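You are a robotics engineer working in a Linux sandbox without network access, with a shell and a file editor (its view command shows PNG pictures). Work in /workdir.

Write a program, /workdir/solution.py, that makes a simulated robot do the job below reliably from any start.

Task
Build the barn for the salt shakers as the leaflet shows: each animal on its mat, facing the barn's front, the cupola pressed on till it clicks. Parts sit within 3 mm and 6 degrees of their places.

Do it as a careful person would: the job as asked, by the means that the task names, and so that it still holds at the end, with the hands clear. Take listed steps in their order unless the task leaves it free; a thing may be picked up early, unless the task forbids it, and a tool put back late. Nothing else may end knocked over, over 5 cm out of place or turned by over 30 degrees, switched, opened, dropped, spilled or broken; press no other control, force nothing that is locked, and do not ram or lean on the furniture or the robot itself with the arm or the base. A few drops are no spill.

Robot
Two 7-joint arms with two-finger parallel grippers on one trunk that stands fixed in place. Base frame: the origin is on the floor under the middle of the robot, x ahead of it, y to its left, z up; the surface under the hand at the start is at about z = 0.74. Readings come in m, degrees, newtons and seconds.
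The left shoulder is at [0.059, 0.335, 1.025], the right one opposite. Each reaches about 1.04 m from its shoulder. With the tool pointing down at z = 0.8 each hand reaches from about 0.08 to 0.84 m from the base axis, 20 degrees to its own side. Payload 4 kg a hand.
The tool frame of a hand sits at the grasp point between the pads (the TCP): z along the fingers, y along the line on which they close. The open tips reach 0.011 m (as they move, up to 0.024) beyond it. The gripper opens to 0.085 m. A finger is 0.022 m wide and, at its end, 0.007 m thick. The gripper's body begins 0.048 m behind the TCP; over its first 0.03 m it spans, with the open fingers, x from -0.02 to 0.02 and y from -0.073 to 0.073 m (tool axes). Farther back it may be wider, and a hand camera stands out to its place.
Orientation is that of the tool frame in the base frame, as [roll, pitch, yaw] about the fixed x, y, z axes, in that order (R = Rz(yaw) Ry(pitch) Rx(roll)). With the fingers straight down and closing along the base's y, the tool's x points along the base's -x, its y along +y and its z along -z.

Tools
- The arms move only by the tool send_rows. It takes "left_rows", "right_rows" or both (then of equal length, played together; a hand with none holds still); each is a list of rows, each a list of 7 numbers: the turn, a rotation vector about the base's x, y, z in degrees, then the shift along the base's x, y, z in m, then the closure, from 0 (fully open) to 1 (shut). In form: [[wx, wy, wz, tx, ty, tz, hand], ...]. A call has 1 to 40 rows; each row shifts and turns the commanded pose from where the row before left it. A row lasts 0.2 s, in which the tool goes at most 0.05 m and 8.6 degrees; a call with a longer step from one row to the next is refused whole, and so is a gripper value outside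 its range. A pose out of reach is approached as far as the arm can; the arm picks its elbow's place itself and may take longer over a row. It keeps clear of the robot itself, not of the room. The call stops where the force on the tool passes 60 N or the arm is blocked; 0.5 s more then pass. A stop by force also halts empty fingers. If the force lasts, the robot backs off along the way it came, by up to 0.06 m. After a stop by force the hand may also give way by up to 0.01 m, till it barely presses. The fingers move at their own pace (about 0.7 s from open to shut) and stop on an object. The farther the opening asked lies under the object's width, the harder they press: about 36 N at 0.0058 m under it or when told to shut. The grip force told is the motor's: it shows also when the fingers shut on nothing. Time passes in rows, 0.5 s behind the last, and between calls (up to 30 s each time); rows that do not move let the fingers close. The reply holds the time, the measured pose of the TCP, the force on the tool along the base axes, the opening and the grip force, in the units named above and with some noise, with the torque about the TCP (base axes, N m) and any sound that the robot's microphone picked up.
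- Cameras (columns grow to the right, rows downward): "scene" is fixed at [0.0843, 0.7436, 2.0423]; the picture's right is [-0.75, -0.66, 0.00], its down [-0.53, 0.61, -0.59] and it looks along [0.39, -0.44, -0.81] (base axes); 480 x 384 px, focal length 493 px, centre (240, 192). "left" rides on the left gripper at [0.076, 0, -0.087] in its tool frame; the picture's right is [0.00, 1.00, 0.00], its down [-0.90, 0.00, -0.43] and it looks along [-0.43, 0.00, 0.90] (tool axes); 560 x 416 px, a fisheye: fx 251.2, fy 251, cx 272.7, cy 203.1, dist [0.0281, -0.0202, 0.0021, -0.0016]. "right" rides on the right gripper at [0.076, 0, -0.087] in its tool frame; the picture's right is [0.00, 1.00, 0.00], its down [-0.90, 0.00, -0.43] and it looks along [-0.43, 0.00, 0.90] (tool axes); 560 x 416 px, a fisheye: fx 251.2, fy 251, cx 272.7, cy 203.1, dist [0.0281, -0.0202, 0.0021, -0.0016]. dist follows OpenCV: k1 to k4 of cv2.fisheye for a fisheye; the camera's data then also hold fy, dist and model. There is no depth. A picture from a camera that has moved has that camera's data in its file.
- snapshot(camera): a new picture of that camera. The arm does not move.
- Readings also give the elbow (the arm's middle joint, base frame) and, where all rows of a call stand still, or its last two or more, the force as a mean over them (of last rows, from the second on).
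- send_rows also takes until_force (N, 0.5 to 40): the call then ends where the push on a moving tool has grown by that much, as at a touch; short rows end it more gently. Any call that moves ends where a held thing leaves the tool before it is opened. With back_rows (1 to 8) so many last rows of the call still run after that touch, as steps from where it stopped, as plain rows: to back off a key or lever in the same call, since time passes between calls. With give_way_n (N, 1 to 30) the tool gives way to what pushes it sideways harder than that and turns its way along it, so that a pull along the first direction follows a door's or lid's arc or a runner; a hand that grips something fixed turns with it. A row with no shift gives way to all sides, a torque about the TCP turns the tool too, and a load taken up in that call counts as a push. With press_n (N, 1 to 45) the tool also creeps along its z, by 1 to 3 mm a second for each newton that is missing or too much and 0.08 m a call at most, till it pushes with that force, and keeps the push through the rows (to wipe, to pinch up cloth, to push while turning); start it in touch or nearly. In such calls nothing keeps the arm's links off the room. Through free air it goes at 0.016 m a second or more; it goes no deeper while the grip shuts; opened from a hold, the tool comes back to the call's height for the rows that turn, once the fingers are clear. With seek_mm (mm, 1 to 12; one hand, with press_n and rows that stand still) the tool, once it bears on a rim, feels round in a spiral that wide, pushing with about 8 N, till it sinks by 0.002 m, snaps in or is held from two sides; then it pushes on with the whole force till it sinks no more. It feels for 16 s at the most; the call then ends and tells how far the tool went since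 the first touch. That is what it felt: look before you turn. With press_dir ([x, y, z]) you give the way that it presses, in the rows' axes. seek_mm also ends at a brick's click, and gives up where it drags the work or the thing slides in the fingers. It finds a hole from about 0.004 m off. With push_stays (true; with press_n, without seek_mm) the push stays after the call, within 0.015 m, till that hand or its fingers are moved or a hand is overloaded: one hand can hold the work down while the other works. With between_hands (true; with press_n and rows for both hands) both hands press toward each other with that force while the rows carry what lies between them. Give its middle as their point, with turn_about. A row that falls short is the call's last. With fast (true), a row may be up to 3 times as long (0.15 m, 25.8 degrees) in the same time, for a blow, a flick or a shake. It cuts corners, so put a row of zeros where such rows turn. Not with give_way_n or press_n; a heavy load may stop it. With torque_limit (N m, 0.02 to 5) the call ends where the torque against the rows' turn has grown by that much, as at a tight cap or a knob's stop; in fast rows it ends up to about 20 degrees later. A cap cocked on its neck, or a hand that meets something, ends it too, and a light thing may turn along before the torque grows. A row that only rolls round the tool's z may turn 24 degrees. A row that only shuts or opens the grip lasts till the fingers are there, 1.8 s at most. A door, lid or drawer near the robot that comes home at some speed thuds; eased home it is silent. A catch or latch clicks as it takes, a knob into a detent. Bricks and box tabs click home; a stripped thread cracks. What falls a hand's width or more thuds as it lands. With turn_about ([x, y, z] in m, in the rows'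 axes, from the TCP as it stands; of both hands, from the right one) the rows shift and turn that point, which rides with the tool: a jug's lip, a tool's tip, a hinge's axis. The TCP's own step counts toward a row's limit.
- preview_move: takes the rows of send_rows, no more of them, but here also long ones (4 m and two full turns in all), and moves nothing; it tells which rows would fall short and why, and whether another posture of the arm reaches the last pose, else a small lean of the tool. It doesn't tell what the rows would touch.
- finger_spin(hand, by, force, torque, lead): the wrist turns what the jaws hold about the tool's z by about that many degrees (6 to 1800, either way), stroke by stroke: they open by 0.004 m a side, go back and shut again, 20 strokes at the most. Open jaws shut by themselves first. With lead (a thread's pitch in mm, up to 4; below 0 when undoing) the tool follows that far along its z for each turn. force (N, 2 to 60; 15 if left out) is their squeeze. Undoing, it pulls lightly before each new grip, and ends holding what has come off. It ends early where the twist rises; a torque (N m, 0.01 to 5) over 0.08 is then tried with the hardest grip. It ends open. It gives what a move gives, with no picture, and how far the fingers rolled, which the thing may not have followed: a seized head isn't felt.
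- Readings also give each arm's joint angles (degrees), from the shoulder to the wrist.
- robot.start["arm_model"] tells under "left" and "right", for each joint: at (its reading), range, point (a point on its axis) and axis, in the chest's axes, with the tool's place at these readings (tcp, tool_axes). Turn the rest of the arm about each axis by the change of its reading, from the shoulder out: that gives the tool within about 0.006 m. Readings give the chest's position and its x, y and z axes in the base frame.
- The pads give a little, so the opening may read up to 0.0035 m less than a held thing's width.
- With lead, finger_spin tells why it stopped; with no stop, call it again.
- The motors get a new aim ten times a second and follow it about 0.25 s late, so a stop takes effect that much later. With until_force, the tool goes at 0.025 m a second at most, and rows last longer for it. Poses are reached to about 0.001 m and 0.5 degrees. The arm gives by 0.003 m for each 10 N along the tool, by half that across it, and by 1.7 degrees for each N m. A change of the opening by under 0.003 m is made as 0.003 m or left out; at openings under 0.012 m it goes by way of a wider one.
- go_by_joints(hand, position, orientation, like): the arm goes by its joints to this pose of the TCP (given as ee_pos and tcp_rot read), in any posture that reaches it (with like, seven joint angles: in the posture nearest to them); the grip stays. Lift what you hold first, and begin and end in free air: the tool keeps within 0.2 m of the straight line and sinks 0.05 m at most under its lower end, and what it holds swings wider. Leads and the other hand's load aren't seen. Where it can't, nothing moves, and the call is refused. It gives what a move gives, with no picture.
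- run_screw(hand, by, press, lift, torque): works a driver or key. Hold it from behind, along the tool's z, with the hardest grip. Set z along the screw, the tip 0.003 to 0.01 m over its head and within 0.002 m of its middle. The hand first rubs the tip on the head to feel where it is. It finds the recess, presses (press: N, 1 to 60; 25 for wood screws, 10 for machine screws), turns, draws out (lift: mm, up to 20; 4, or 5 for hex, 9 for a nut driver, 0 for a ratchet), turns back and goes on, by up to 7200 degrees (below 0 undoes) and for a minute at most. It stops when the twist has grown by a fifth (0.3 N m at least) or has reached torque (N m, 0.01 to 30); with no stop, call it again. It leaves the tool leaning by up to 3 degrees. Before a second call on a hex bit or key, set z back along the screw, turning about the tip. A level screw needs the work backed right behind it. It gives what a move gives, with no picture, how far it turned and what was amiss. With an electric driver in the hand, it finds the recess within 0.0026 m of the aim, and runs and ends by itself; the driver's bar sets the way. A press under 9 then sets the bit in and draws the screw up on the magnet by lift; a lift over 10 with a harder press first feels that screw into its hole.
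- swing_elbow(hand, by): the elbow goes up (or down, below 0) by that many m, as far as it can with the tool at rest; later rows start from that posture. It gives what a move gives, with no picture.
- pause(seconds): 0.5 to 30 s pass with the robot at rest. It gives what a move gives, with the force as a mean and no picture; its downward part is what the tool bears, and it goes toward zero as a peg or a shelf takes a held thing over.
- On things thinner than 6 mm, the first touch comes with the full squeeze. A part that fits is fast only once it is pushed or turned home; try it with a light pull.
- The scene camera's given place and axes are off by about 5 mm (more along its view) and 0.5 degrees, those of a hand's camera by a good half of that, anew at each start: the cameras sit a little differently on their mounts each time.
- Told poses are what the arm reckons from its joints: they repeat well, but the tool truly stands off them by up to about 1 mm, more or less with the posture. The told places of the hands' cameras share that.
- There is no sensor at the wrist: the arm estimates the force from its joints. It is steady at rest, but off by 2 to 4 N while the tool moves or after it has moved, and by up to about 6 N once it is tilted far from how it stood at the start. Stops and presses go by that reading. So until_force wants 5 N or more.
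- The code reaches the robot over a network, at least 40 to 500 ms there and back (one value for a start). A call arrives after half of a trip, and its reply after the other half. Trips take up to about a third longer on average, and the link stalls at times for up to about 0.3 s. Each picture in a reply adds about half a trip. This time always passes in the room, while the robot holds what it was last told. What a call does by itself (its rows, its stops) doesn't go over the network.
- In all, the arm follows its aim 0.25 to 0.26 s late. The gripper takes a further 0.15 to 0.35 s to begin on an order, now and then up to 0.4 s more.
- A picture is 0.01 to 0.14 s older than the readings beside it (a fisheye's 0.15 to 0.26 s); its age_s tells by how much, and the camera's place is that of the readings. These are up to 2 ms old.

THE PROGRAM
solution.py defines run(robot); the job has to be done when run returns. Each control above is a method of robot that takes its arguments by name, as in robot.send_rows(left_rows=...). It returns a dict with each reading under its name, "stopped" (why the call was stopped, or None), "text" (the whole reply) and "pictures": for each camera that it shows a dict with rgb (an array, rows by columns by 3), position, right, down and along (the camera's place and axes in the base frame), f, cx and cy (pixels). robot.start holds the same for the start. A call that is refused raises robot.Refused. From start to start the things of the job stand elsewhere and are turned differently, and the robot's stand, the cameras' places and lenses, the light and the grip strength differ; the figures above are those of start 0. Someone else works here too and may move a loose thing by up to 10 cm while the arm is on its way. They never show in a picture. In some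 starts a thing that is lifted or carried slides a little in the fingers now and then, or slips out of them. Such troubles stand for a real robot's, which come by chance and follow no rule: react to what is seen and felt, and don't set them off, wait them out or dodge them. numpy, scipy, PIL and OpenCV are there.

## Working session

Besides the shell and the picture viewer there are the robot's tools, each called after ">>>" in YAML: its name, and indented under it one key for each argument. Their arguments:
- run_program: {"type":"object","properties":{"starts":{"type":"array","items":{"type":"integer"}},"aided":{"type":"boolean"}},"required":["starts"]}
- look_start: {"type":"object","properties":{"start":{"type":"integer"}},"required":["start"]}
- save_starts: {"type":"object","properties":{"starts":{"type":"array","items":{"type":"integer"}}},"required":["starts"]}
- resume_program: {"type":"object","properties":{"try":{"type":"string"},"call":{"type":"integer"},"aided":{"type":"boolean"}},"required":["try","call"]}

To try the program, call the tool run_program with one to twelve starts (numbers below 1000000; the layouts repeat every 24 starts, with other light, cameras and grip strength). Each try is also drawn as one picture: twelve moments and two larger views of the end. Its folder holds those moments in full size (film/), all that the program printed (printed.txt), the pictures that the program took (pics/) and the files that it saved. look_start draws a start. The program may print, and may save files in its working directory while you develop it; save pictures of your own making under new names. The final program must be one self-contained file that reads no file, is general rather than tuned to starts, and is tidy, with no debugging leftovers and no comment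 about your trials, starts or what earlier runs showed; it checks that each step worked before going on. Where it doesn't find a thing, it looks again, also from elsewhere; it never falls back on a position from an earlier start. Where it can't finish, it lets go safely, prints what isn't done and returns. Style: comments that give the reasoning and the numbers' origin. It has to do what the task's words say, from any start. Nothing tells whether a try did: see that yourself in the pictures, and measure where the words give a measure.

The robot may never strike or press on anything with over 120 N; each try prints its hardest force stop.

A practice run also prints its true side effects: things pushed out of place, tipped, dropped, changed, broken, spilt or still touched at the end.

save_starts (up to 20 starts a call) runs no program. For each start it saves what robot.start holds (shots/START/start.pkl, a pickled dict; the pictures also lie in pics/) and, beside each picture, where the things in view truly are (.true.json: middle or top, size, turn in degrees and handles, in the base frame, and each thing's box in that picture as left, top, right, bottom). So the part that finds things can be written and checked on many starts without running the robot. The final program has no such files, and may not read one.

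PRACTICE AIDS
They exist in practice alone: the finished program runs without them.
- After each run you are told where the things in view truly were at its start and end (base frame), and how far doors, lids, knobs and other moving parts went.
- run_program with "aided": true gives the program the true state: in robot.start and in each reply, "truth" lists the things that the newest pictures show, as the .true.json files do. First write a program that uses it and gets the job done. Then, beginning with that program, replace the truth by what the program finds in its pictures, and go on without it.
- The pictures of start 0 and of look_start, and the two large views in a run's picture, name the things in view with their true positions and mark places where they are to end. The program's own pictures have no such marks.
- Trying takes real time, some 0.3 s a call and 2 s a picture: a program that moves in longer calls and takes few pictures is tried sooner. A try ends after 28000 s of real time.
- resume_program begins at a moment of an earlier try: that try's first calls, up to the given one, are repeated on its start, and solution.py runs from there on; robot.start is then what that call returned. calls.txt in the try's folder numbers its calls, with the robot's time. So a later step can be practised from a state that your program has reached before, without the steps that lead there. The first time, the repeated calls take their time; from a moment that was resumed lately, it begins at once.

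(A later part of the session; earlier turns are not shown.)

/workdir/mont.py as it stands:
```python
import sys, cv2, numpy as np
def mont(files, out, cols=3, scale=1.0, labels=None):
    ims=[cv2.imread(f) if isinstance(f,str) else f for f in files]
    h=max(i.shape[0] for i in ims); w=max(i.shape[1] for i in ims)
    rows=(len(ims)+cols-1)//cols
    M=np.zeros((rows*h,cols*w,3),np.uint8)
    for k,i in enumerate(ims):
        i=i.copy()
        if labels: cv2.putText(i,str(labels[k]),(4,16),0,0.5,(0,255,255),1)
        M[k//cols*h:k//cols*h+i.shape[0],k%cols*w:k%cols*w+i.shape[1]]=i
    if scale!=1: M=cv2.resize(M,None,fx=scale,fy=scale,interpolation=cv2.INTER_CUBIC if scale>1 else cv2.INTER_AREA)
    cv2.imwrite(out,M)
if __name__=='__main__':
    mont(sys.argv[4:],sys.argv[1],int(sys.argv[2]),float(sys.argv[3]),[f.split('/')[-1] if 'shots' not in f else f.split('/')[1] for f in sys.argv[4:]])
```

```bash
cd /workdir; cat src/h_handling.py
```

```text
# ----------------------------------------------------------------------------
# Handling: look, pick and place, with the other hand's camera as a second eye.
# ----------------------------------------------------------------------------

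ARM_GAP = 45                    # between the two arms
IN_HAND = (4, 2, 4, 4, 7, 4)    # how far a thing may sit from where it was aimed at, in the tool's axes
IN_FLAT_GRIP = (4, 1, 4, 0, 7, 0)       # flat faces can only slide along the pads
AT_REST = (3, 3, 2, 3, 3, 6)    # and from where it was let go
SEATED = 2.5                    # a part that stops higher than this over its place stands on something


class Handler:
    def __init__(self, robot):
        self.link = Link(robot)
        self.hands = [Hand(self.link, side) for side in ("left", "right")]
        self.scene = Scene()

    def other(self, hand):
        return self.hands[hand is self.hands[0]]

    def loads(self):
        return [(SHAPES[hand.load], hand.pose @ hand.held) for hand in self.hands if hand.load]

    def travel(self, hand, goal, opening=None):
        """Take a hand to a pose by the lowest clear way."""
        other = self.other(hand)
        body = hand.body if opening is None else functools.partial(hand.body, width=opening)
        room = Room([TABLE, *self.scene.things(), *other.body(other.aim)])
        legs = hand.arm.route(hand.aim, goal, body, room, hand.read("joint angles")[6])
        if legs is None:
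            raise Setback(f"there is no clear way for the {hand.side} hand")
        up, across, down = legs
        if opening is not None:
            hand.opening = opening
        # Two still rows at each corner, which the arm would otherwise cut.
        path = up + up[-1:] * 2 + across
        if hand.load and down:
            hand.follow(path or [hand.aim])
            if hand.feel(between(hand.aim, goal, 5, 2)):
                raise Setback(f"the {hand.load} met something on its way down")
        else:
            hand.follow([*path, *path[-1:] * 2 * bool(down), *down[:-1], goal])

    def rest(self, hand):
        """An idle hand waits at its home, so that the arms never cross."""
        if not hand.load and apart(hand.aim, hand.arm.home)[0] > 5:
            self.travel(hand, hand.arm.home, OPEN)

    def picture(self, hand, shot=None):
        picture, other = hand.picture(shot), self.other(hand)
        picture.riders += [(gripper(round(other.width)), other.pose), (WRIST, other.pose)]
        return picture

    def look(self, hand, targets, unlike=(), keep_off=()):
        """A picture of some things from a good place, or None where the hand has none. The
        hand stays on its own side of the other one, which may move through `keep_off`."""
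        other, arm, body = self.other(hand), hand.arm, functools.partial(hand.body, width=OPEN)
        limbs = [*other.body(other.aim), *keep_off]
        hiders = [thing for thing in self.scene.things() + other.body(other.aim, other.width)[:2]
                  if not any(thing[1] is T for _, T in targets)]
        room, apart_from = Room([TABLE, *self.scene.things(), *targets, *limbs]), Room(limbs)

        def allowed(tool):
            aside = arm.sign * (arm.wrist(tool) + arm.shoulder - other.arm.wrist(other.aim) - other.arm.shoulder)[1]
            return aside > 130 and room.clears(body(tool), 28) and apart_from.clears(body(tool), ARM_GAP)
        for tool in viewpoints(hand, targets, hiders, unlike, allowed):
            if tool is hand.aim and hand.opening == OPEN:
                return self.picture(hand)
            if arm.route(tool, arm.home, body, room):
                with contextlib.suppress(Setback):
                    self.travel(hand, tool, OPEN)
                    return self.picture(hand)
        return None

    def both_views(self, hand, targets, keep_off=()):
        """Pictures of some things from this hand where it is, and from the other one."""
        second = self.look(self.other(hand), targets, [(hand.pose @ hand.mount)[:3, 3]], keep_off)
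        return [self.picture(hand)] + ([second] if second else [])

    def find(self, name, pictures=()):
        """Look for a thing on the table: near where it was, from two more sides, and failing that, all over."""
        scene = self.scene
        parts = scene.parts(name) if name in scene.poses else kit(name)
        if name in scene.poses:
            last, more = scene.poses[name], []
            spot = [(Shape(box(200, 200, (0, 40), RED)), pose(*last[:2, 3], TABLE_Z))]
            for hand in sorted(self.hands * 2, key=lambda hand: -hand.arm.sign * last[1, 3]):
                if not hand.load and len(more) < 2:
                    self.rest(self.other(hand))
                    more += filter(None, [self.look(hand, spot, [picture.camera[:3, 3] for picture in more])])
            # It may have been moved by 100, and the last look may have erred by a little.
            seen, T = scene.search(name, parts, [*pictures, *more], last[:2, 3], 130)
            if seen >= THERE:
                return scene.move(name, T)
        if self.loads():
            raise Setback(f"the {name} is not where it was")
        seen, T = scene.search(name, parts, self.overview(), TABLE_MIDDLE, 800)
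        if seen < GLIMPSED:
            raise Setback(f"the {name} is nowhere to be seen")
        return scene.move(name, T) if name in scene.poses else scene.enter(name, T)

    def overview(self):
        """Pictures of the whole table. The first ones also tell how the cameras sit."""
        pictures = []
        for hand in self.hands:
            self.rest(self.other(hand))
            shots = []
            for x, y, z, yaw, lean in SURVEY[hand.side]:
                tool = pose(x, y * hand.arm.sign, z, pitch=-lean) @ pose(yaw=yaw) @ DOWN
                if self.scene.room().clears(hand.body(tool, OPEN), CRUISE_GAP):
                    self.travel(hand, tool, OPEN)
                    shots.append(hand.snapshot())
            if hand.mount is MOUNT:
                hand.calibrate(shots)
            pictures += [hand.picture(shot) for shot in shots]
        return pictures

    def confirm(self, name, pictures):
        """Correct where a thing stands from close pictures; tell whether it was about there. If not, find it."""
        foot, expected = self.scene.foot(name), self.scene.poses[name]
        if not self.scene.refit(foot, pictures, self.loads()):
            self.find(foot, pictures)
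            return False
        return np.less(apart(expected, self.scene.poses[name]), 8).all()

    def neighbours(self, name):
        """The small things on the table that the open hand (73 to either side) may touch when it takes this one."""
        here = self.scene.poses[name][:3, 3]
        return [other for other, T in self.scene.poses.items() if other != name and not self.scene.supports[other]
                and SHAPES[other].radius < 60 and norm(T[:3, 3] - here) < 100]

    def approach(self, name, hand, grasp):
        """Bring the open hand before a thing and look at it; tell how to go in, or None if things have changed."""
        expected = self.scene.poses[name]
        way = access(name, expected, grasp, self.scene.room([name]))
        ready = raised(expected @ grasp.tool, FEEL_FROM * grasp.felt)
        self.rest(self.other(hand))
        self.travel(hand, ready @ pose(z=-way.retreat), way.opening)
        pictures = [self.picture(hand)]
        if not self.confirm(name, pictures):
            return None
        for near in self.neighbours(name):
            self.scene.refit(near, pictures, levels=(3, 1.7))
        return access(name, self.scene.poses[name], grasp, self.scene.room([name]))

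    def grip(self, name, hand, grasp, way):
        """Go in and close on a thing; back out again if that does not feel as it should."""
        thing, outside = self.scene.poses[name], hand.aim
        tool = thing @ grasp.tool
        ready = raised(tool, FEEL_FROM * grasp.felt)
        hand.opening = way.opening
        hand.move(ready @ pose(z=-way.retreat), 8)
        try:
            if hand.feel(between(hand.aim, ready, 5, 2)):
                raise Setback(f"the fingers met something on their way to the {name}")
            if grasp.felt:
                hand.feel(between(ready, raised(tool, -5), 2, 2))
                if hand.pose[2, 3] > tool[2, 3] + 3.5:
                    raise Setback(f"the fingers did not get down beside the {name}")
                # The fingers grow longer as they close.
                hand.send([raised(hand.aim, 0.4 + tip_rise(grasp.width) - tip_rise(way.opening))])
            hand.open_to(0)
            # The pads give, so that a held thing reads up to 3.5 too narrow.
            if not -6 < hand.width - grasp.width < 5:
                raise Setback(f"the fingers closed to {hand.width:.0f} mm on the {name}, not to {grasp.width:.0f}")
        except Setback:
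            hand.open_to(way.opening)
            hand.send([*between(hand.aim, ready, 5, 2), *between(ready, outside, 12, 4)])
            raise
        hand.load, hand.held = name, inv(shifted(grasp.tool, thing[:3, :3].T @ (hand.pose - tool)[:3, 3]))
        self.scene.remove(name)

    def take(self, name, goals):
        """Grip a thing so that it can be put at one of the goals, which may move with what is seen."""
        for _ in range(4):
            plan = choose(self.hands, name, self.scene.poses[name], goals(), self.scene.room([name]))
            if plan is None:
                raise Setback(f"no grasp takes the {name} to its place")
            way = self.approach(name, plan.hand, plan.grasp)
            if way:
                self.grip(name, plan.hand, plan.grasp, way)
                return plan
        raise Setback(f"the {name} is never where it was last seen")

    def measure(self, name, guess, pictures, support, freedom, axes):
        """The pose of a thing that is not in the scene, as measured from a support."""
        thing = [(SHAPES[name], np.eye(4))]
        # The thing comes first: it hides part of its support, and its edges must not be taken for the support's.
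        guess = fit(thing, guess, pictures, self.scene.things(), freedom, axes, levels=(5, 3, 1.7)).pose
        if support:
            foot = self.scene.foot(support)
            if not self.scene.refit(foot, pictures, placed(thing, guess), levels=(3, 1.7)):
                self.find(foot, pictures)
                raise Setback(f"the {foot} has been moved")
            self.scene.align(support, pictures, placed(thing, guess))
        found = fit(thing, guess, pictures, self.scene.things(), freedom, axes, levels=(1.7, 1))
        if presence(placed(thing, found.pose), pictures, self.scene.things()) < THERE:
            raise Setback(f"the {name} is not to be seen where it should be")
        return found.pose

    def line_up(self, hand, goal, support):
        """Hold the load over its goal, as both cameras see it. Returns the tool's pose for the goal."""
        name = hand.load
        freedom = IN_FLAT_GRIP if name not in SMALL and hand.width < 35 else IN_HAND
        self.travel(hand, hover(name, goal(), self.scene.room()) @ inv(hand.held))
        if not support:         # any place on the table close to the goal will do
            return goal() @ inv(hand.held)
        for _ in range(3):
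            before = goal() @ inv(hand.held)
            later = hand.body(before) + hand.body(before @ pose(z=-70), OPEN) + hand.body(before @ pose(z=-120), OPEN)
            pictures = self.both_views(hand, self.loads(), later)
            tool = hand.pose
            hand.held = inv(tool) @ self.measure(name, tool @ hand.held, pictures, support, freedom, tool[:3, :3])
            tool = goal() @ inv(hand.held)
            hand.move(raised(tool, CLEAR - 2), 3)
            # A small correction is made to within the arm's 0.5 mm; a larger one is looked at again.
            if np.less(apart(before, tool), 4).all():
                return tool
        raise Setback(f"the {name} does not stay put in the fingers")

    def lower(self, hand, tool):
        """Let the load down into its place; tell whether it got there. The arm gives by 0.3 mm for each
        newton, so aiming 1.5 too deep seats a tab with 5 N. An animal would only be pushed askew by that."""
        name = hand.load
        hand.feel(between(hand.aim, raised(tool, -0.5 if name in ANIMALS else -1.5), 2, 2), force=8)
        if hand.pose[2, 3] - tool[2, 3] > SEATED and name not in ANIMALS:
            hand.press(12, seek_mm=3)
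        return hand.pose[2, 3] - tool[2, 3] < SEATED

    def release(self, hand, grasp, support):
        """Open the fingers no more than needed, and draw them back."""
        name, thing = hand.load, hand.pose @ hand.held
        grasp = grasp._replace(tool=inv(hand.held))
        way = access(name, thing, grasp, self.scene.room()) or Access(max(grasp.width + 7, 13), 0, 70)
        hand.open_to(way.opening)
        hand.load = None
        self.scene.add(name, thing, support)
        free = raised(hand.aim, FEEL_FROM * grasp.felt)
        hand.follow([*between(hand.aim, free, 4, 2), *between(free, free @ pose(z=-way.retreat), 10, 2)])

    def place(self, hand, grasp, goal, support):
        name = hand.load
        for _ in range(3):
            tool = self.line_up(hand, goal, support)
            if self.lower(hand, tool):
                self.release(hand, grasp, support)
                return
            hand.move(raised(tool, CLEAR), 4)
        raise Setback(f"the {name} does not go down into its place")

    def inspect(self, hand, name):
        """Measure where a thing has come to rest."""
        guess, support = self.scene.poses[name], self.scene.supports[name]
        pictures = self.both_views(hand, [(SHAPES[name], guess)])
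        self.rest(self.other(hand))
        if not support:
            self.scene.move(name, pose(*guess[:2, 3], yaw=heading(guess)) @ RESTS[name])
            self.confirm(name, pictures)
            return
        self.scene.remove(name)
        try:
            guess = self.measure(name, guess, pictures, support, AT_REST, np.eye(3))
        finally:
            self.scene.add(name, guess, support)

    def carry(self, name, goals, support=None):
        """Bring a thing to one of some goals."""
        plan = self.take(name, goals)
        if plan.hand.send(between(plan.hand.aim, raised(plan.hand.aim, CLEAR), 4, 2)):
            raise Setback(f"the {name} did not come up")
        self.place(plan.hand, plan.grasp, lambda: goals()[plan.goal], support)
        self.inspect(plan.hand, name)

    def turn(self, name, by):
        """Turn a thing about the upright through its origin, without taking it out of its hole,
        by as much of an angle as one stroke of a hand makes with ease."""
        support, room = self.scene.supports[name], self.scene.room([name])

        def stroke(tool, share):
            axis = frame(self.scene.poses[name][:3, 3], np.eye(3))
            return [axis @ pose(yaw=yaw) @ inv(axis) @ tool for yaw in np.linspace(0, share * by, int(abs(by) / 6) + 2)]

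        def cost(option):
            hand, grasp, share = option
            return grasp.cost + 3 * (1 - share) + max(effort(hand.arm, T) for T in stroke(self.scene.poses[name] @ grasp.tool, share))
        grasps = [grasp for grasp in GRASPS[SHAPES[name]] if not grasp.felt and grasp.tool[2, 2] < -0.7
                  and access(name, self.scene.poses[name], grasp, room)]
        hand, grasp, share = best = min(itertools.product(self.hands, grasps, (1, 0.75, 0.5, 0.25)), key=cost)
        way = cost(best) < math.inf and self.approach(name, hand, grasp)
        if not way:
            raise Setback(f"the {name} cannot be turned as it stands")
        path = stroke(self.scene.poses[name] @ grasp.tool, share)
        self.grip(name, hand, grasp, way)
        hand.follow(path)
        self.release(hand, grasp, support)
        self.inspect(hand, name)
```

```bash
cd /workdir; cat src/i_task.py; cat dev/overlay.py; cat dev/lab.py
```

```text
# ----------------------------------------------------------------------------
# The job.
# ----------------------------------------------------------------------------

Step = collections.namedtuple("Step", "support places")


def step(support, x, y, z, yaws=(0,)):
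    return Step(support, [pose(x, y, z, yaw) for yaw in yaws])


LOFT_Z = WALL_HIGH + LOFT_THICK
EITHER_WAY, CROSSWISE, ANY_WAY = (0, 180), (90, -90), range(0, 360, 20)
# The leaflet's steps in their order: what a part stands on, its place in the base's
# frame (x to the right seen from the front, y to the back) and the yaws that fit.
STEPS = {"back wall": step("base", 0, BACK_Y, 0),
         "right end wall": step("base", SIDE, MAT_Y, 0, CROSSWISE),
         "left end wall": step("base", -SIDE, MAT_Y, 0, CROSSWISE),
         "cow": step("base", -STALL, MAT_Y, 0),
         "pig": step("base", 0, MAT_Y, 0),
         "rabbit": step("base", STALL, MAT_Y, 0),
         "right divider": step("base", STALL / 2, MAT_Y, 0, CROSSWISE),
         "left divider": step("base", -STALL / 2, MAT_Y, 0, CROSSWISE),
         "right gate": step("base", STALL, GATE_Y, 0),
         "middle gate": step("base", 0, GATE_Y, 0),
         "left gate": step("base", -STALL, GATE_Y, 0),
         "loft": step("base", 0, MAT_Y, LOFT_Z, EITHER_WAY),
         "gable": step("loft", 0, MAT_Y + LOFT_SLOT_Y, LOFT_Z),
         "hen": step("loft", -LOFT_MAT, MAT_Y, LOFT_Z),
         "owl": step("loft", LOFT_MAT, MAT_Y, LOFT_Z),
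         "rail": step("loft", 0, MAT_Y - LOFT_SLOT_Y, LOFT_Z),
         "roof": step("loft", 0, MAT_Y, LOFT_Z, EITHER_WAY),
         "cupola": step("roof", 0, MAT_Y, LOFT_Z + PLINTH, ANY_WAY),
         "vane": step("cupola", 0, MAT_Y, LOFT_Z + PLINTH + CUPOLA_HIGH, ANY_WAY)}

TOLERANCE = (2.0, 4.0)      # the task's 3 mm and 6 degrees, less what the measuring may err by
BARN = Shape(box(296, 132, (-20, 130), RED))        # the room that the barn will take near the table

ELBOW_ROOM = 18     # left between the barn and what waits beside it; the knuckles overhang the base by 14


def handy(hands, scene, name, T, site):
    """Whether a thing at T is out of the way, and can be fetched with ease when the barn has grown up to its turn."""
    if not Room([(BARN, site)]).clears([(SHAPES[name], T)], ELBOW_ROOM):
        return False
    before = list(STEPS)[:list(STEPS).index(name)]
    built = [(BASE, site), *((SHAPES[part], site @ STEPS[part].places[0]) for part in before)]
    plan = choose(hands, name, T, [site @ place for place in STEPS[name].places],
                  Room([TABLE, *built, *scene.things([name, "base", *before])]))
    return plan is not None and plan.cost < (5.5 if name == "vane" else 2.5)       # the vane goes in with a leaning hand


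def parking(hands, scene, name, site):
    """A good place for a small thing to wait, or None. The table stands square to
    the robot, so the rectangle round all that stands on it is part of it."""
    here, room = scene.poses[name], scene.room([name])
    points = np.concatenate([apply(T, shape.skin(12))[:, :2] for shape, T in scene.things(["leaflet"])])
    low, high = points.min(0) + 15, np.minimum(points.max(0) - 15, 740)
    around_it = Room([*scene.things([name]), (BARN, site)])
    probe = Shape(lathe([(25, 0), (25, 200)], RED, sides=8))
    spots = []
    for x, y in itertools.product(np.arange(low[0], high[0], 22), np.arange(low[1], high[1], 22)):
        gap = around_it.gap([(probe, pose(x, y, TABLE_Z))], 60)
        if gap > ELBOW_ROOM:
            spots.append((((60 - gap) / 20) ** 2 + math.hypot(x - here[0, 3], y - here[1, 3]) / 400, x, y))
    for _, x, y in sorted(spots)[:30]:
        places = [pose(x, y, yaw=heading(site) + turn) @ RESTS[name] for turn in (0, 90, 180, 270)]
        places = [T for T in places if handy(hands, scene, name, T, site)]
        plan = choose(hands, name, here, places, room)
        if plan and plan.cost < 2.5:
            return places[plan.goal]
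    return None


def sites(scene):
    """Places to build at, best first: facing the robot, where both hands reach all of the barn, with little to clear away."""
    here, fixed = scene.poses["base"], Room(scene.things(("base", *SMALL)))
    small = [Room([(SHAPES[name], scene.poses[name])]) for name in SMALL if name in scene.poses]
    rated = []
    for site in [here, *(pose(x, y, here[2, 3], yaw) for x in range(470, 671, 20) for y in range(-100, 101, 15)
                         for yaw in range(-120, -59, 10))]:
        x, y, turn = site[0, 3], site[1, 3], wrap(heading(site) + 90)
        cost = ((x - 560) / 55) ** 2 + (y / 70) ** 2 + (turn / 25) ** 2 + (site is not here)
        gap = fixed.gap([(BARN, site)], 40) if cost < 7 else 0
        if gap > 12:
            crowd = sum(not thing.clears([(BARN, site)], ELBOW_ROOM) for thing in small)
            rated.append((cost + ((40 - gap) / 15) ** 2 + 0.6 * crowd, len(rated), site))
    kept = []
    for _, _, site in sorted(rated):
        if not any(np.all(np.less(apart(site, other), (40, 25))) for other in kept):
            kept.append(site)
    return kept


def plan_site(hands, scene):
    """Where to build, and which small things are to wait where."""
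    for site in sites(scene)[:8]:
        future, parkings = scene.copy(), []
        for name in SMALL:
            if name in future.poses and not handy(hands, future, name, future.poses[name], site):
                place = parking(hands, future, name, site)
                if place is not None:
                    future.add(name, place)
                    parkings.append((name, place))
                elif not Room([(BARN, site)]).clears([(SHAPES[name], future.poses[name])], ELBOW_ROOM):
                    break
        else:
            return site, parkings
    raise Setback("there is no room to build the barn within reach")


class Builder(Handler):
    def unfold(self):
        """Raise both hands and take them home, elbows up."""
        for hand in self.hands:
            hand.move(raised(hand.aim, max(hand.arm.home[2, 3] - hand.aim[2, 3], 1)), 40)
        for hand in self.hands:
            home = hand.arm.home
            self.link.call("go_by_joints", hand=hand.side, position=(home[:3, 3] / 1000).tolist(), like=hand.arm.joints(home),
                           orientation=Rotation.from_matrix(home[:3, :3]).as_euler("xyz", degrees=True).tolist())
            hand.aim = hand.pose

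    def survey(self):
        pictures = self.overview()
        for name in RESTS:
            centre, reach = TABLE_MIDDLE, 800
            if name == "leaflet" and "rack" in self.scene.poses:
                # It is only in the way where it stands close behind the rack; farther off, the table's edges mimic it.
                centre, reach = apply(self.scene.poses["rack"], (0, 330, 0))[:2], 300
            seen, T = self.scene.search(name, kit(name), pictures, centre, reach)
            if seen >= GLIMPSED:
                self.scene.enter(name, T)

    def lay_base(self):
        """Clear a site and bring the base there."""
        site, parkings = plan_site(self.hands, self.scene)
        for name, place in parkings:
            self.carry(name, lambda: [place])
        here, room = self.scene.poses["base"], self.scene.room(["base"])
        if site is here:
            return
        if choose(self.hands, "base", here, [site], room) is None:
            halts = [pose(x, y, site[2, 3], yaw) for x in (560, 600, 640, 700) for y in (-40, 0, 40) for yaw in range(0, 360, 20)]
            self.carry("base", lambda: [T for T in halts if room.clears([(BASE, raised(T, 20))], 15)])
        self.carry("base", lambda: [site])

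    def error(self, name, places):
        """How far a part is from the nearest of some places, as a share of the tolerance."""
        T = inv(self.scene.poses["base"]) @ self.scene.poses[name]
        if places is STEPS[name].places and len(places) == len(ANY_WAY):
            places = [places[0] @ pose(yaw=heading(T))]
        return min(max(np.divide(apart(place, T), TOLERANCE)) for place in places)

    def fit_in(self, name):
        support, places = STEPS[name]
        if name not in self.scene.poses:
            self.find(name)
        if self.scene.supports[name] != support or self.error(name, places) > 1:
            self.carry(name, lambda: [self.scene.poses["base"] @ place for place in places], support)
        if self.error(name, places) > 1:
            raise Setback(f"the {name} is not quite in its place")

    def click_on(self):
        """Press the cupola over its peg's catch. That takes some 20 N, at which it
        would slide in a grip, so the shut fingertips push on its top."""
        def tool(yaw):
            return pose(*apply(self.scene.poses["cupola"], (0, 0, CUPOLA_HIGH + tip_reach(0))), yaw) @ DOWN
        hand, yaw = min(itertools.product(self.hands, range(0, 360, 30)), key=lambda option:
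                        effort(option[0].arm, tool(option[1])) + apart(option[0].aim, tool(option[1]))[1] / 500)
        self.rest(self.other(hand))
        self.travel(hand, raised(tool(yaw), 25), 0)
        if not self.confirm("cupola", [self.picture(hand)]):
            raise Setback("the barn has been moved")
        clicks = self.link.clicks
        hand.move(raised(tool(yaw), 10), 5)
        hand.feel(between(hand.aim, raised(tool(yaw), -3), 2, 2))
        for force in (30, 38, 45):
            hand.press(force)
            if self.link.clicks > clicks:
                break
        else:
            print("The cupola was pressed on with 45 N, but no click was heard.")
        # The push leaves the commanded pose up to 30 under the tool.
        hand.send(between(hand.aim, raised(hand.aim, 50), 5, 2))
        hand.aim = hand.pose

    def point_vane(self):
        """The vane went in as the hand could hold it; on the leaflet it points to the right."""
        place = STEPS["vane"].places[:1]
        for _ in range(5):
            if self.error("vane", place) <= 1:
                return
            self.turn("vane", wrap(heading(self.scene.poses["base"]) - heading(self.scene.poses["vane"])))
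        raise Setback("the vane does not point to the right")

    def recover(self):
        """Get both hands free after a setback."""
        for hand in self.hands:
            if hand.load:
                raise RuntimeError("holding")

    def build(self):
        jobs = [("the hands' first move", self.unfold), ("the search for the parts", self.survey), ("the base", self.lay_base),
                *((f"the {name}", functools.partial(self.fit_in, name)) for name in STEPS), ("the vane's turn", self.point_vane)]
        jobs.insert(-2, ("the cupola's click", self.click_on))
        for index, (title, job) in enumerate(jobs):
            for _ in range(4):
                try:
                    job()
                    break
                except Setback as setback:
                    print(f"Setback with {title}: {setback}.")
                    self.recover()
            else:
                print("Not done:", ", ".join(title for title, _ in jobs[index:]))
                break
        for hand in self.hands:
            self.rest(hand)


def run(robot):
    Builder(robot).build()


# ---- development overlay ----
import pickle, base64, traceback, time as _time
np.set_printoptions(precision=1, suppress=True, linewidth=250)
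_D = dict(n=0, t=0.0, truth={}, events=[], ckpt={}, f=None, b=None, pres=[])
def _log(*a):
    print('%4d %6.1f' % (_D['n'], _D['t']), *a, file=_D['f'], flush=True)
def _six(T): return np.r_[T[:3, 3], Rotation.from_matrix(T[:3, :3]).as_rotvec(degrees=True)]
def _xyy(T): return np.array([*T[:3, 3], heading(T)])
class _Spy:
    def __init__(s, r): s._r = r; s.start = r.start; s.Refused = r.Refused
    def __getattr__(s, k):
        f = getattr(s._r, k)
        def g(**a):
            try: r = f(**a)
            except s._r.Refused as e: _D['n'] += 1; _log('REFUSED', k, e); raise
            _D['n'] += 1; _D['t'] = r.get('time', _D['t'])
            for t in r.get('truth') or []: _D['truth'].setdefault(t['name'], []).append((_D['n'], np.array(t['centre']) * 1000, t.get('yaw')))
            if k == 'snapshot': r['pictures'][a['camera']]['n'] = (_D['n'], a['camera']); return r
            h = 'left' if 'left_rows' in a or a.get('hand') == 'left' else 'right'
            extra = [l for l in r['text'].splitlines() if not l.startswith(('left_', 'right_', 'time', 'chest')) and l.strip() and 'joints allow' not in l]
            _log('   .', h[0], k if k != 'send_rows' else len(a[h + '_rows']), {x: y for x, y in a.items() if x in ('until_force', 'press_n', 'seek_mm')} or '', np.array(r[h + '_ee_pos']) * 1000,
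                 'F', np.array(r[h + '_ft_force']), 'w%.1f' % (r[h + '_width'] * 1000), 'q', np.round(r[h + '_joint angles']).astype(int), ' | '.join(extra)[:300])
            return r
        return g
def _wrap(cls, name, after=None, before=None):
    old = getattr(cls, name)
    def new(self, *a, **k):
        c = before(self, *a, **k) if before else None
        try: r = old(self, *a, **k)
        except Setback as e: _log('!!', name, e); raise
        if after: after(self, r, c, *a, **k)
        return r
    setattr(cls, name, new)
_presence = presence
def presence(*a):
    p = _presence(*a); _D['pres'].append(p); return p
def _pic(h, p, c, shot=None): pass
_hp = Hand.picture
def _picture(self, shot=None):
    shot = shot or self.snapshot(); p = _hp(self, shot); p.n = shot[0].get('n'); o = _D['b'].other(self)
    p.meta = (p.n, p.camera, shot[1], self.width, o.pose, o.width); return p
Hand.picture = _picture
def _event(kind, name, T, pictures, **more):
    b = _D['b']; _D['events'].append(dict(kind=kind, name=name, T=T, n=_D['n'], pics=[p.meta for p in pictures], poses=dict(b.scene.poses), supports=dict(b.scene.supports), loads=[(h.load, h.pose @ h.held) for h in b.hands if h.load], **more))
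def _refit(s, r, T0, name, pictures, *a, **k):
    _log('refit', name, r, 'p%.2f' % _D['pres'][-1], 'moved', _xyy(inv(T0) @ s.poses[name]), 'at', _xyy(s.poses[name])); _event('refit', name, T0, pictures)
_wrap(Scene, 'refit', _refit, lambda s, name, *a, **k: s.poses[name])
def _search(s, r, c, name, parts, pictures, centre, reach):
    _log('search', name, 'p%.2f' % r[0], None if r[1] is None else _xyy(r[1])); _event('search', name, r[1], pictures)
_wrap(Scene, 'search', _search)
def _measure(s, r, c, name, guess, pictures, support, *a):
    rel = _six(inv(s.scene.poses['base'] @ STEPS[name].places[0]) @ r) if support else ''
    _log('measure', name, 'views', [p.n[0] for p in pictures], 'p%.2f' % _D['pres'][-1], 'shift', _six(inv(guess) @ r), 'rel', rel); _event('measure', name, r, pictures)
_wrap(Handler, 'measure', _measure, lambda s, name, guess, pictures, *a: _event('guess', name, guess, pictures))
_wrap(Handler, 'lower', lambda s, r, c, h, tool: _log('lower', r, 'above %.1f' % (h.pose - tool)[2, 3]))
def _grip(s, name, hand, grasp, way):
    _log('GRIP', name, hand.side, 'tip', apply(grasp.tool, (0, 0, tip_reach(grasp.width))), 'w', grasp.width, 'lean %.0f' % angle((s.scene.poses[name] @ grasp.tool)[:3, 2], (0, 0, -1)), 'open %.0f margin %.1f' % way[:2])
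_wrap(Handler, 'grip', None, _grip)
for _m in ('take', 'place', 'travel', 'turn', 'find'): _wrap(Handler, _m)
def _state(b):
    return dict(scene=b.scene.__dict__, hands=[{k: v for k, v in h.__dict__.items() if k not in ('link', 'arm')} for h in b.hands], own={k: v for k, v in b.__dict__.items() if k not in ('link', 'hands', 'scene') and not callable(v)}, clicks=b.link.clicks)
def _save():
    pickle.dump({k: _D[k] for k in ('truth', 'events', 'ckpt')}, open('dev.pkl', 'wb'))
def _job(title):
    def before(s, *a):
        key = a[0] if a else title
        if (_D['n'], key) not in _D['ckpt']: _D['ckpt'][_D['n'], key] = pickle.dumps(_state(s))
        _log('=====', key); _save()
    return before
_RESUME = None
_STOP = None
def run(robot):
    _D['f'] = open('log.txt', 'w'); t0 = _time.process_time()
    b = _D['b'] = Builder(_Spy(robot))
    for m in ('lay_base', 'fit_in', 'point_vane', 'click_on'): _wrap(Builder, m, None, _job(m))
    if _STOP:
        def halt(s, name):
            if name == _STOP: raise SystemExit
        _wrap(Builder, 'fit_in', None, halt)
    if _RESUME:
        (n, key), blob = pickle.loads(base64.b64decode(_RESUME)); st = pickle.loads(blob); _D['n'] = n
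        b.scene.__dict__.update(st['scene']); b.__dict__.update(st['own']); b.link.clicks = st['clicks']
        for h, d in zip(b.hands, st['hands']): h.__dict__.update(d)
        if 'left_ee_pos' not in robot.start: b.link.call('pause', seconds=0.5)
        b.unfold = b.survey = lambda: None
        if key != 'lay_base': b.lay_base = lambda: None
        old_fit_in = b.fit_in; todo = list(STEPS)[list(STEPS).index(key):] if key in STEPS else [] if key == 'point_vane' else ['vane'] if key == 'click_on' else list(STEPS)
        if key in ('vane', 'point_vane'): b.click_on = lambda: None
        b.fit_in = lambda name: old_fit_in(name) if name in todo else None
        if abs(np.linalg.det(b.scene.poses['base']) - 1) > 1e-9:
            B = b.scene.poses['base']; print('det', np.linalg.det(B)); N = pose(*B[:3, 3], heading(B))
            for k in b.scene.stack('base'):
                L = inv(B) @ b.scene.poses[k]; u, _, v = np.linalg.svd(L[:3, :3]); b.scene.poses[k] = N @ frame(L[:3, 3], u @ v)
        if b.scene.poses['loft'][2, 3] < 751: b.scene.poses['loft'][2, 3] = 752
    try: b.build()
    except SystemExit: pass
    except Exception: print(traceback.format_exc()[-600:]); _log(traceback.format_exc())
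    _save(); print('calls', _D['n'], 't %.0f' % _D['t'], 'cpu %.0f' % (_time.process_time() - t0))
"dev helpers on top of the src pieces"
import glob,pickle,json,sys,time,os
os.environ.setdefault('OMP_NUM_THREADS','1'); os.environ.setdefault('OPENBLAS_NUM_THREADS','1')
sys.path.insert(0,'/workdir')
for _f in sorted(glob.glob('/workdir/src/*.py')): exec(compile(open(_f).read(),_f,'exec'))
from mont import mont
np.set_printoptions(precision=2,suppress=True,linewidth=200)
def told_cam(c):
    R=np.array([c['right'],c['down'],c['along']]).T; U,_,V=np.linalg.svd(R)
    return frame(np.array(c['position'])*1000,U@V)
def d6(d): return frame(d[:3],spin(np.array(d[3:6],float)))
def to6(T): return np.r_[T[:3,3],Rotation.from_matrix(T[:3,:3]).as_rotvec(degrees=True)]
def survey_pics(n): return pickle.load(open(glob.glob(f'/workdir/runs/00[89]_start{n}/shots.pkl')[0],'rb'))
def shots(r): return pickle.load(open(f'/workdir/runs/{r}/shots.pkl','rb'))
def xyy(T): return np.array([*T[:3,3],heading(T)])
def view_of(pic,target,half,n):
    o=pic.camera[:3,3]; d=norm(target-o); p=2*half/d/n
    return View(aimed(o,np.array(target,float)),p,-p*(n-1)/2,-p*(n-1)/2,n,n)
def outline(view,things):
    col,near,own=draw(view,things)
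    l=np.log(col+10); e=np.zeros(near.shape,bool)
    e[:,1:]|=(np.abs(l[:,1:]-l[:,:-1]).max(2)>0.07)|(np.abs(near[:,1:]-near[:,:-1])>0.02*near[:,1:]); e[1:]|=(np.abs(l[1:]-l[:-1]).max(2)>0.07)|(np.abs(near[1:]-near[:-1])>0.02*near[1:])
    return e,col
def overlay(pic,things,target,half,n=300,gamma=0.8,view=None,both=False,alpha=0.6):
    v=view or view_of(pic,target,half,n); rgb,_=v.take(pic); im=np.clip(255*(np.maximum(rgb,0)/255)**gamma,0,255)
    e,col=outline(v,things+pic.riders); raw=im.copy(); im[e]=im[e]*(1-alpha)+alpha*np.array([0,255,255])
    if both: im=np.vstack([raw,np.clip(255*(col/255)**gamma,0,255),im]) if both==2 else np.vstack([raw,im])
    return np.uint8(im[...,::-1])
def shape_fit(build,p0,sig,views,iters=6,times=2,verbose=True,step=None,blur=1.15,freeze=None):
    """build(p,k) -> (things, others, picture) for view k. views: list of View. sig: prior sd per parameter"""
    p=np.array(p0,float); sig=np.array(sig,float); free=np.flatnonzero(sig)
    step=np.minimum(sig*0.3,np.where(sig>=8,2.0,0.3)) if step is None else np.array(step,float)
    def rend(p,k,full=False):
        th,ot,pic,v=build(p,k,views[k]); col,near,own=draw(v.finer(times),th+ot)
        e=edges(cv2.resize(col,(v.width,v.height),interpolation=cv2.INTER_AREA),blur)
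        if not full: return e
        own=cv2.resize(own,(v.width,v.height),interpolation=cv2.INTER_NEAREST_EXACT); near=cv2.resize(near,(v.width,v.height),interpolation=cv2.INTER_NEAREST_EXACT)
        mine=(own>=0)&(own<len(th)); rgb,inside=v.take(pic); sp=cv2.dilate(near*mine,np.ones((7,7),np.uint8))
        return e,edges(rgb,0.8),(sp>0)&~grown(~inside|((near*~mine>1.04*sp)&(sp>0)),3)
    for it in range(iters):
        H=np.zeros((len(free),)*2); g=np.zeros(len(free)); S=np.zeros(3)
        for k in range(len(views)):
            e,s,m=rend(p,k,True); B=lambda a:cv2.GaussianBlur(a,(0,0),2.5)
            es,ee,ss=B((e*s).sum(2)),B((e*e).sum(2)),B((s*s).sum(2))
            gain=np.clip(es/(ee+0.02),0,1.3); w=1/(0.1+np.maximum(ss-gain*es,0)); m&=ee>0.05
            gw=(gain*np.sqrt(w))[m][:,None]; r=((s-gain[...,None]*e)[m]*np.sqrt(w[m])[:,None]).ravel()
            S+=[(e*s)[m].sum(),(e*e)[m].sum(),(s*s)[m].sum()]
            J=np.zeros((len(free),len(r)),np.float32)
            for j,i in enumerate(free):
                if freeze and freeze(i,k): continue
                a=p.copy(); a[i]+=step[i]; b=p.copy(); b[i]-=step[i]
                J[j]=((rend(a,k)-rend(b,k))[m]*gw).ravel()/(2*step[i])
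            H+=J@J.T; g+=J@r
        H=H/60+np.diag(1/sig[free]**2); g=g/60-(p-p0)[free]/sig[free]**2
        d=np.linalg.solve(H,g); d=np.clip(d*1.2,-4*step[free],4*step[free]); p[free]+=d
        if verbose: print(it,'score %.3f'%(S[0]/np.sqrt(S[1]*S[2])),'max step %.2f'%np.abs(d/step[free]).max(),flush=True)
    sd=np.zeros(len(p)); sd[free]=np.sqrt(np.diag(np.linalg.inv(H)))
    return p,sd
I4=np.eye(4); DOWN=pose(pitch=180)
CAL=pickle.load(open('/workdir/dev/calib.pkl','rb'))
CAL[(15,'right')]=np.load('/workdir/dev/c15r.npy')[:6]
def mk(c,n,blur=0.8):
    T=told_cam(c); w=c.get('width',0.0852)*1000; w=OPEN if w>84 else round(w)
    return Picture(c,T@d6(CAL[(n,c['hand'])]),[(gripper(w),T@inv(MOUNT))],blur)
def truth(S):
    o={}
    for c in S:
        for t in c.get('truth') or []:
            if t not in o.setdefault(t['name'],[]): o[t['name']].append(t)
    return o
def tpose(t,z): return pose(t['centre'][0]*1000,t['centre'][1]*1000,z,t['yaw'])
import re
class Snip:
    "source with «value» or «value|sd» marks; the snippet must set PARTS=[(shape,pose)..]"
    def __init__(s,src):
        s.bits=re.split('«(.*?)»',src); m=[b.split('|') for b in s.bits[1::2]]
        s.p=np.array([float(a[0]) for a in m]); s.sig=np.array([float(a[1]) if len(a)>1 else 2. for a in m]); s.cache={}
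    def text(s,p,nd=None,marks=False):
        b=list(s.bits)
        f=lambda v:repr(float(v)) if nd is None else ('%g'%(round(v,nd)+0))
        b[1::2]=[('«%s|%g»'%(f(v),g) if marks else f(v)) for v,g in zip(p,s.sig)]
        return ''.join(b)
    def make(s,p=None):
        p=s.p if p is None else p; k=p.tobytes()
        if k not in s.cache:
            if len(s.cache)>400: s.cache.clear()
            env=dict(globals()); exec(s.text(p),env); s.cache[k]=env['PARTS']
        return s.cache[k]
def snip_fit(sn,pics,poses,views,others=None,iters=4,times=2,blur=1.1):
    def build(p,k,v): return [(s,poses[k]@q) for s,q in sn.make(p)],(others[k] if others else [])+pics[k].riders,pics[k],v
    sn.p,sd=shape_fit(build,sn.p,sn.sig,views,iters=iters,times=times,blur=blur); return sd
def auto_view(pic,parts,T,c=1): return Match(pic,[(s,T@q) for s,q in parts],[],c).view
def colours(pics,things_k,views):
    "median seen colour for each drawn colour, relative to the table/ref"
    acc={}
    for p,th,v in zip(pics,things_k,views):
        col,near,own=draw(v,th+p.riders); flat=draw(v,[(Shape(*s.solids,shaded=False),T) for s,T in th]+p.riders)[0]; rgb,ins=v.take(p)
        key=(flat@[65536,256,1]).astype(int)
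        for k in np.unique(key):
            m=cv2.erode(np.uint8((key==k)&ins),np.ones((2,2),np.uint8))>0
            if m.sum()>3: acc.setdefault(k,[]).append(rgb[m]/(col[m]/flat[m]))
    return {(k>>16,(k>>8)&255,k&255):np.median(np.concatenate(v),0) for k,v in acc.items()}
def model_fit(name,pics,T0,rounds=2,freedom=(30,30,1,.5,.5,30),iters=2,times=1,others=None,joint=False,show=None):
    sn=Snip(open(f'/workdir/dev/s_{name}.txt').read())
    for r in range(rounds):
        if joint: poses=[fit(sn.make(),T0,pics,others or [],freedom=freedom).pose]*len(pics)
        else: poses=[fit(sn.make(),T0,[p],others or [],freedom=freedom).pose for p in pics]
        views=[auto_view(p,sn.make(),T) for p,T in zip(pics,poses)]
        sd=snip_fit(sn,pics,poses,views,others=[others]*len(pics) if others else None,iters=iters,times=times)
    print(sn.text(sn.p,1)); print(sd); print(np.mean([xyy(T) for T in poses],0),np.std([xyy(T) for T in poses],0))
    open(f'/workdir/dev/s_{name}.out','w').write(sn.text(sn.p,2,True))
    th=[[(s,T@q) for s,q in sn.make()]+(others or []) for T in poses]
    c=colours(pics,th,views)
    for k,v in c.items(): print(tuple(map(int,k)),v.round())
    return sn,poses,th
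def pix_ray(p,u,v):
    L=p.lens; x=(u+.5-L['cx'])/L['f']; y=(v+.5-L['cy'])/L['fy']; td=math.hypot(x,y); t=td
    for _ in range(8): t=td/np.polyval([*L['dist'][::-1],1],t*t)
    return p.camera[:3,:3]@[math.sin(t)*x/td,math.sin(t)*y/td,math.cos(t)]
def triang(obs):
    A=np.zeros((3,3)); b=np.zeros(3)
    for p,u,v in obs: d=pix_ray(p,u,v); P=np.eye(3)-np.outer(d,d); A+=P; b+=P@p.camera[:3,3]
    return np.linalg.solve(A,b)
def planar(p,T,w,h,res=0.25,step=10):
    "picture of the x-z plane of T"
    u=(np.arange(int(w/res))+.5)*res-w/2; v=h-(np.arange(int(h/res))+.5)*res
    P=np.dstack(np.broadcast_arrays(u[None],0*u[None],v[:,None])); U,V,ins=p.pixels(apply(inv(p.camera)@T,P))
    im=np.uint8(np.clip(255*(np.maximum(cv2.remap(p.rgb,U,V,cv2.INTER_CUBIC),0)/255)**.8,0,255))[...,::-1].copy()
    for x in range(-int(w/2/step)*step,int(w/2)+1,step):
        for z in range(0,h,step): cv2.drawMarker(im,(int((x+w/2)/res),int((h-z)/res)),(255,255,0),cv2.MARKER_CROSS,5 if x%50 or z%50 else 13,1)
    return im
def layout(n):
    o=pickle.load(open(f'/workdir/dev/layouts/{n}.pkl','rb'))
    if n==2: o['vane']=pose(721,290,746.2,-114)@pose(0,8,roll=100)
    if n in(3,4,8,16): del o['leaflet']
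    o['loft'][2,3]=740+LOFT_THICK
    for k,v in RACK_PLACES.items(): o[k]=o['rack']@pose(*v)
    return o
def topmap(o,res=4,extra=()):
    H=20000; v=View(frame((650,0,740+H),np.array([[0,-1,0],[-1,0,0],[0,0,-1.]])),res/H,-700/H,-450/H,int(1400/res),int(900/res))
    im=np.uint8(np.clip(draw(v,[(SHAPES[k],T) for k,T in o.items()]+list(extra))[0][...,::-1],0,255)).copy()
    px=lambda x,y:(int((700-y)/res),int((1100-x)/res))
    for s in(1,-1): cv2.circle(im,px(59,335*s),int(720/res),(255,0,0),1)
    for x in range(300,1100,100): cv2.line(im,px(x,10),px(x,-10),(0,0,0),1+(x==500))
    return im
def mosaic(pics,res=4,z=740):
    X,Y=np.meshgrid(1250-res*np.arange(int(1150/res)),850-res*np.arange(int(1700/res)),indexing='ij'); P=np.dstack([X,Y,0*X+z]); out=np.zeros((*X.shape,3),np.float32); best=np.full(X.shape,1e9)
    for p in pics:
        L=apply(inv(p.camera),P); u,v,ins=p.pixels(L); d=np.linalg.norm(L,axis=2)+400*((v>225)&(abs(u-273)>40)|(v>330)); m=ins&(d<best)
        out[m]=cv2.remap(p.rgb,u,v,cv2.INTER_LINEAR)[m]; best[m]=d[m]
    im=np.uint8(np.clip(out[...,::-1],0,255)).copy()
    for x in range(200,1300,100):
        for y in range(-800,900,100): cv2.circle(im,(int((850-y)/res),int((1250-x)/res)),1+(x==500 or y==0),(255,255,0),-1)
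    return im
def devrun(r): return pickle.load(open(f'/workdir/runs/{r}/dev.pkl','rb'))
def load_pic(r,meta):
    (n,side),cam,tool,w,op,ow=meta; f=picfile(r,n); assert side in f
    d=json.load(open(f[:-3]+'json')); d['rgb']=cv2.imread(f)[...,::-1]
    p=Picture(d,cam,[(gripper(round(w)),tool),(gripper(round(ow)),op),(WRIST,op)]); p.n=(n,side); return p
def event(r,kind,name,k=0):
    e=[e for e in devrun(r)['events'] if e['kind']==kind and e['name']==name][k]
    sc=Scene(); sc.poses,sc.supports=e['poses'],e['supports']
    return e,sc,[load_pic(r,m) for m in e['pics']]

def picfile(r,n):
    calls=[int(l.split()[0]) for l in open(f'/workdir/runs/{r}/calls.txt') if 'snapshot' in l]
    fs=sorted((f for f in glob.glob(f'/workdir/runs/{r}/pics/*.png') if '/000_' not in f),key=lambda f:int(os.path.basename(f).split('_')[0]))
    return dict(zip(calls[::-1],fs[::-1]))[n]
def run_fit(src,names,runs,kinds=('measure',),maxpics=16,rounds=2,iters=2,freedom=(2,2,2,1.5,1.5,1.5),pick=None):
    "refit a shape's parameters on the pictures of measure events"
    sn=Snip(src); pics=[];poses=[];others=[]
    for r in runs:
        for e in devrun(r)['events']:
            if e['kind'] in kinds and e['name'] in names and (pick is None or pick(e)):
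                sc=Scene(); sc.poses,sc.supports=e['poses'],e['supports']
                for m in e['pics']: pics.append(load_pic(r,m)); poses.append(e['T']); others.append(sc.things([e['name']]))
    idx=np.linspace(0,len(pics)-1,min(maxpics,len(pics))).round().astype(int); pics,poses,others=([a[i] for i in idx] for a in (pics,poses,others))
    for _ in range(rounds):
        poses=[fit(sn.make(),T,[p],o,freedom=freedom,levels=(3,1.7,1)).pose for p,T,o in zip(pics,poses,others)]
        views=[auto_view(p,sn.make(),T) for p,T in zip(pics,poses)]
        sd=snip_fit(sn,pics,poses,views,others=others,iters=iters,times=1)
    print(sn.text(sn.p,1)); print(sd)
    return sn,pics,poses,others
```

```bash
cd /workdir; ls runs; tail -32 runs/016*/log.txt | cut -c1-260; tail -12 runs/016*/calls.txt | cut -c1-200; cat dev/mock.py; cat dev/fail.py
```

```text
002_start1
004_start0
005_start15
006_start15
007_start15
007_start39
008_start0
008_start1
008_start10
008_start11
008_start2
008_start3
008_start4
008_start5
008_start6
008_start7
008_start8
008_start9
009_start12
009_start13
009_start14
009_start15
009_start16
009_start17
009_start18
009_start19
009_start20
009_start21
009_start22
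009_start23
010_start0
010_start15
010_start4
010_start6
011_start0
011_start15
011_start4
011_start7
012_start15
013_start15
014_start15
015_start15
016_start15
    ~~~~~~~~~~^^^^^^^^^^^^^^^^^^^^^^^^^^^^^^^^^^^^^^^^^^^^^^^^^^^^^^^^^^^^
  File "solution.py", line 1870, in new
    try: r = old(self, *a, **k)
             ~~~^^^^^^^^^^^^^^^
  File "solution.py", line 1563, in place
    tool = self.line_up(hand, goal, support)
  File "solution.py", line 1524, in line_up
    self.travel(hand, hover(name, goal(), self.scene.room()) @ inv(hand.held))
    ~~~~~~~~~~~^^^^^^^^^^^^^^^^^^^^^^^^^^^^^^^^^^^^^^^^^^^^^^^^^^^^^^^^^^^^^^^
  File "solution.py", line 1870, in new
    try: r = old(self, *a, **k)
             ~~~^^^^^^^^^^^^^^^
  File "solution.py", line 1357, in travel
    hand.follow(path or [hand.aim])
    ~~~~~~~~~~~^^^^^^^^^^^^^^^^^^^^
  File "solution.py", line 1008, in follow
    raise Setback(f"the {self.side} hand was stopped: {stopped}")
<run_path>.Setback: the right hand was stopped: stopped in row 29 (right hand): the held thing left the tool; the commanded pose is now the measured one

During handling of the above exception, another exception occurred:

Traceback (most recent call last):
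  File "solution.py", line 1936, in run
    try: b.build()
         ~~~~~~~^^
  File "solution.py", line 1830, in build
    self.recover()
    ~~~~~~~~~~~~^^
  File "solution.py", line 1817, in recover
    raise RuntimeError("holding")
RuntimeError: holding

406 1054.6 s send_rows
407 1058.2 s send_rows
408 1060.9 s send_rows
409 1066.6 s send_rows
410 1066.7 s snapshot
411 1068.3 s send_rows
412 1071.9 s send_rows
413 1074.2 s send_rows
414 1075.0 s send_rows
415 1076.7 s send_rows
416 1078.2 s send_rows
417 1084.6 s send_rows
"kinematic mock with perfect vision: tests the planning alone. usage: python dev/mock.py layouts..."
exec(open('/workdir/dev/lab.py').read())
import traceback
class Fake:
    class Refused(Exception): pass
    def __init__(s,n):
        st=pickle.load(open(f'/workdir/shots/{n}/start.pkl','rb')); s.start={k:v for k,v in st.items() if k!='pictures'}; s.r=dict(s.start); s.T={}; s.t=0; s.calls=0
        for h in('left','right'): s.T[h]=pose(*np.array(st[h+'_ee_pos'])*1000,*st[h+'_tcp_rot'][::-1])
    def upd(s,h):
        T=s.T[h]; s.r=dict(s.r); s.r[h+'_ee_pos']=T[:3,3]/1000; s.r[h+'_tcp_rot']=Rotation.from_matrix(T[:3,:3]).as_euler('xyz',degrees=True)
        q=Arm(h).joints(T); old=s.r[h+'_joint angles'][6]; s.r[h+'_joint angles']=q
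    def go_by_joints(s,hand,position,orientation,like):
        s.T[hand]=pose(*np.array(position)*1000,*orientation[::-1]); s.upd(hand); s.r['stopped']=None; s.r['text']=''; return s.r
    def send_rows(s,left_rows=None,right_rows=None,until_force=None,**kw):
        h='left' if left_rows else 'right'; s.calls+=1; s.t+=0.7
        for r in left_rows or right_rows:
            assert norm(r[3:6])<=0.05 and norm(r[:3])<=8.6,r
            s.T[h]=frame(s.T[h][:3,3]+np.array(r[3:6])*1000,spin(r[:3])@s.T[h][:3,:3]); s.t+=max(.2,norm(r[3:6])/.025 if until_force else 0)
        s.upd(h); s.r[h+'_width']=max(OPEN*(1-r[6]),s.w)/1000 if r[6]==1 else OPEN*(1-r[6])/1000; s.r['stopped']=None; s.r['text']='heard: snap'; return s.r
    w=0
TB='-t' in sys.argv
class Pic:
    def __init__(s,cam): s.camera=cam; s.riders=[]
class M(Builder):
    def survey(s):
        o=layout(s.n)
        if s.n in LEAF: o['leaflet']=pose(*LEAF[s.n][:2],746,LEAF[s.n][2],roll=-30)
        for k in RESTS:
            if k in o: s.scene.add(k,o[k])
        for k in RACK_PLACES: s.scene.add(k,o[k],'rack')
        s.scene.refit=lambda *a,**k:True
    def picture(s,hand,shot=None): s.pics+=1; return Pic(hand.pose@hand.mount)
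    def measure(s,name,guess,pictures,*a):
        if len(pictures)<2: s.log.append('ONEVIEW')
        return guess
    def lower(s,hand,tool): hand.feel(between(hand.aim,tool,2,2)); return True
    def grip(s,name,hand,grasp,way):
        s.link.robot.w=grasp.width; old=hand.feel
        if grasp.felt:
            z=(s.scene.poses[name]@grasp.tool)[2,3]; hand.feel=lambda path,force=7:old([T for T in path if T[2,3]>=z-.5],force)
        super().grip(name,hand,grasp,way); hand.__dict__.pop('feel',None); s.way=way
    def recover(s):
        if TB: traceback.print_exc()
        pickle.dump((s.scene.poses,s.scene.supports,[(h.aim,h.load,h.held,h.width) for h in s.hands]),open(f'/workdir/v/fail{s.n}.pkl','wb')); raise Setback('stop')
    def turn(s,name,by): s.log.append('turn %.0f'%by); s.cur='turn'; super().turn(name,by)
    def take(s,name,goals):
        s.cur=name; start=s.scene.poses[name]; t=time.time(); p=super().take(name,goals); g=goals()[p.goal]; a=p.hand.arm
        w2=access(name,g,p.grasp,s.scene.room()); c=apply(p.grasp.tool,(0,0,tip_reach(p.grasp.width)))
        s.log.append('%-14s %s tip%s w%.0f lean %2.0f/%2.0f ease %.1f/%.1f margin %.1f/%.1f cost %.1f to %s'%(name,p.hand.side[0],c.round(),p.grasp.width,angle((start@p.grasp.tool)[:3,2],(0,0,-1)),angle((g@p.grasp.tool)[:3,2],(0,0,-1)),a.ease(start@p.grasp.tool),a.ease(g@p.grasp.tool),s.way.margin,w2.margin,p.cost,xyy(g).round()))
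        s.costs.append((round(p.cost,1),name)); return p
LEAF={0:(790,440,-80),12:(795,437,-93),1:(900,360,-90),3:(790,400,-90),4:(850,400,-85),8:(760,500,-90),16:(748,400,-87)}
if __name__=='__main__':
  V='-v' in sys.argv
  for n in [int(a) for a in sys.argv[1:] if a[0]!='-']:
    f=Fake(n); b=M(f); b.n=n; b.log=[]; b.costs=[]; b.cur=''; b.pics=0; t=time.time(); res='OK'
    try: b.build()
    except Setback as e: res='FAIL %s: %s'%(b.cur,e)
    except Exception: res=traceback.format_exc()
    if V: print('\n'.join(b.log))
    print(n,res,'base',xyy(b.scene.poses.get('base',I4)).round(),'moves',sum(l!='ONEVIEW' for l in b.log),'oneview',b.log.count('ONEVIEW'),'sim %.0fs calls %d pics %d cpu %.0fs'%(f.t,f.calls,b.pics,time.time()-t),[(float(c),k) for c,k in sorted(b.costs)[-3:] if c>2],flush=True)
    pickle.dump(b.scene.poses,open(f'/workdir/v/end{n}.pkl','wb'))
__name__='x'
exec(open('dev/mock.py').read())
def failed(n):
    b=M(Fake(n)); b.n=n; P,S,H=pickle.load(open(f'v/fail{n}.pkl','rb')); b.scene.poses,b.scene.supports=P,S
    for h,(aim,load,held,w) in zip(b.hands,H): h.aim,h.load,h.held=aim,load,held; b.link.robot.T[h.side]=aim; b.link.robot.upd(h.side); b.link.robot.r[h.side+'_width']=w/1000
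    b.link.reading=b.link.robot.r
    return b
def side_view(things,eye,target=(520,0,950),f=420,n=400):
    v=View(aimed(np.array(eye,float),np.array(target,float)),1/f,-n/2/f,-n/2/f,n,n)
    return np.uint8(np.clip(draw(v,things)[0][...,::-1],0,255)).copy()
```

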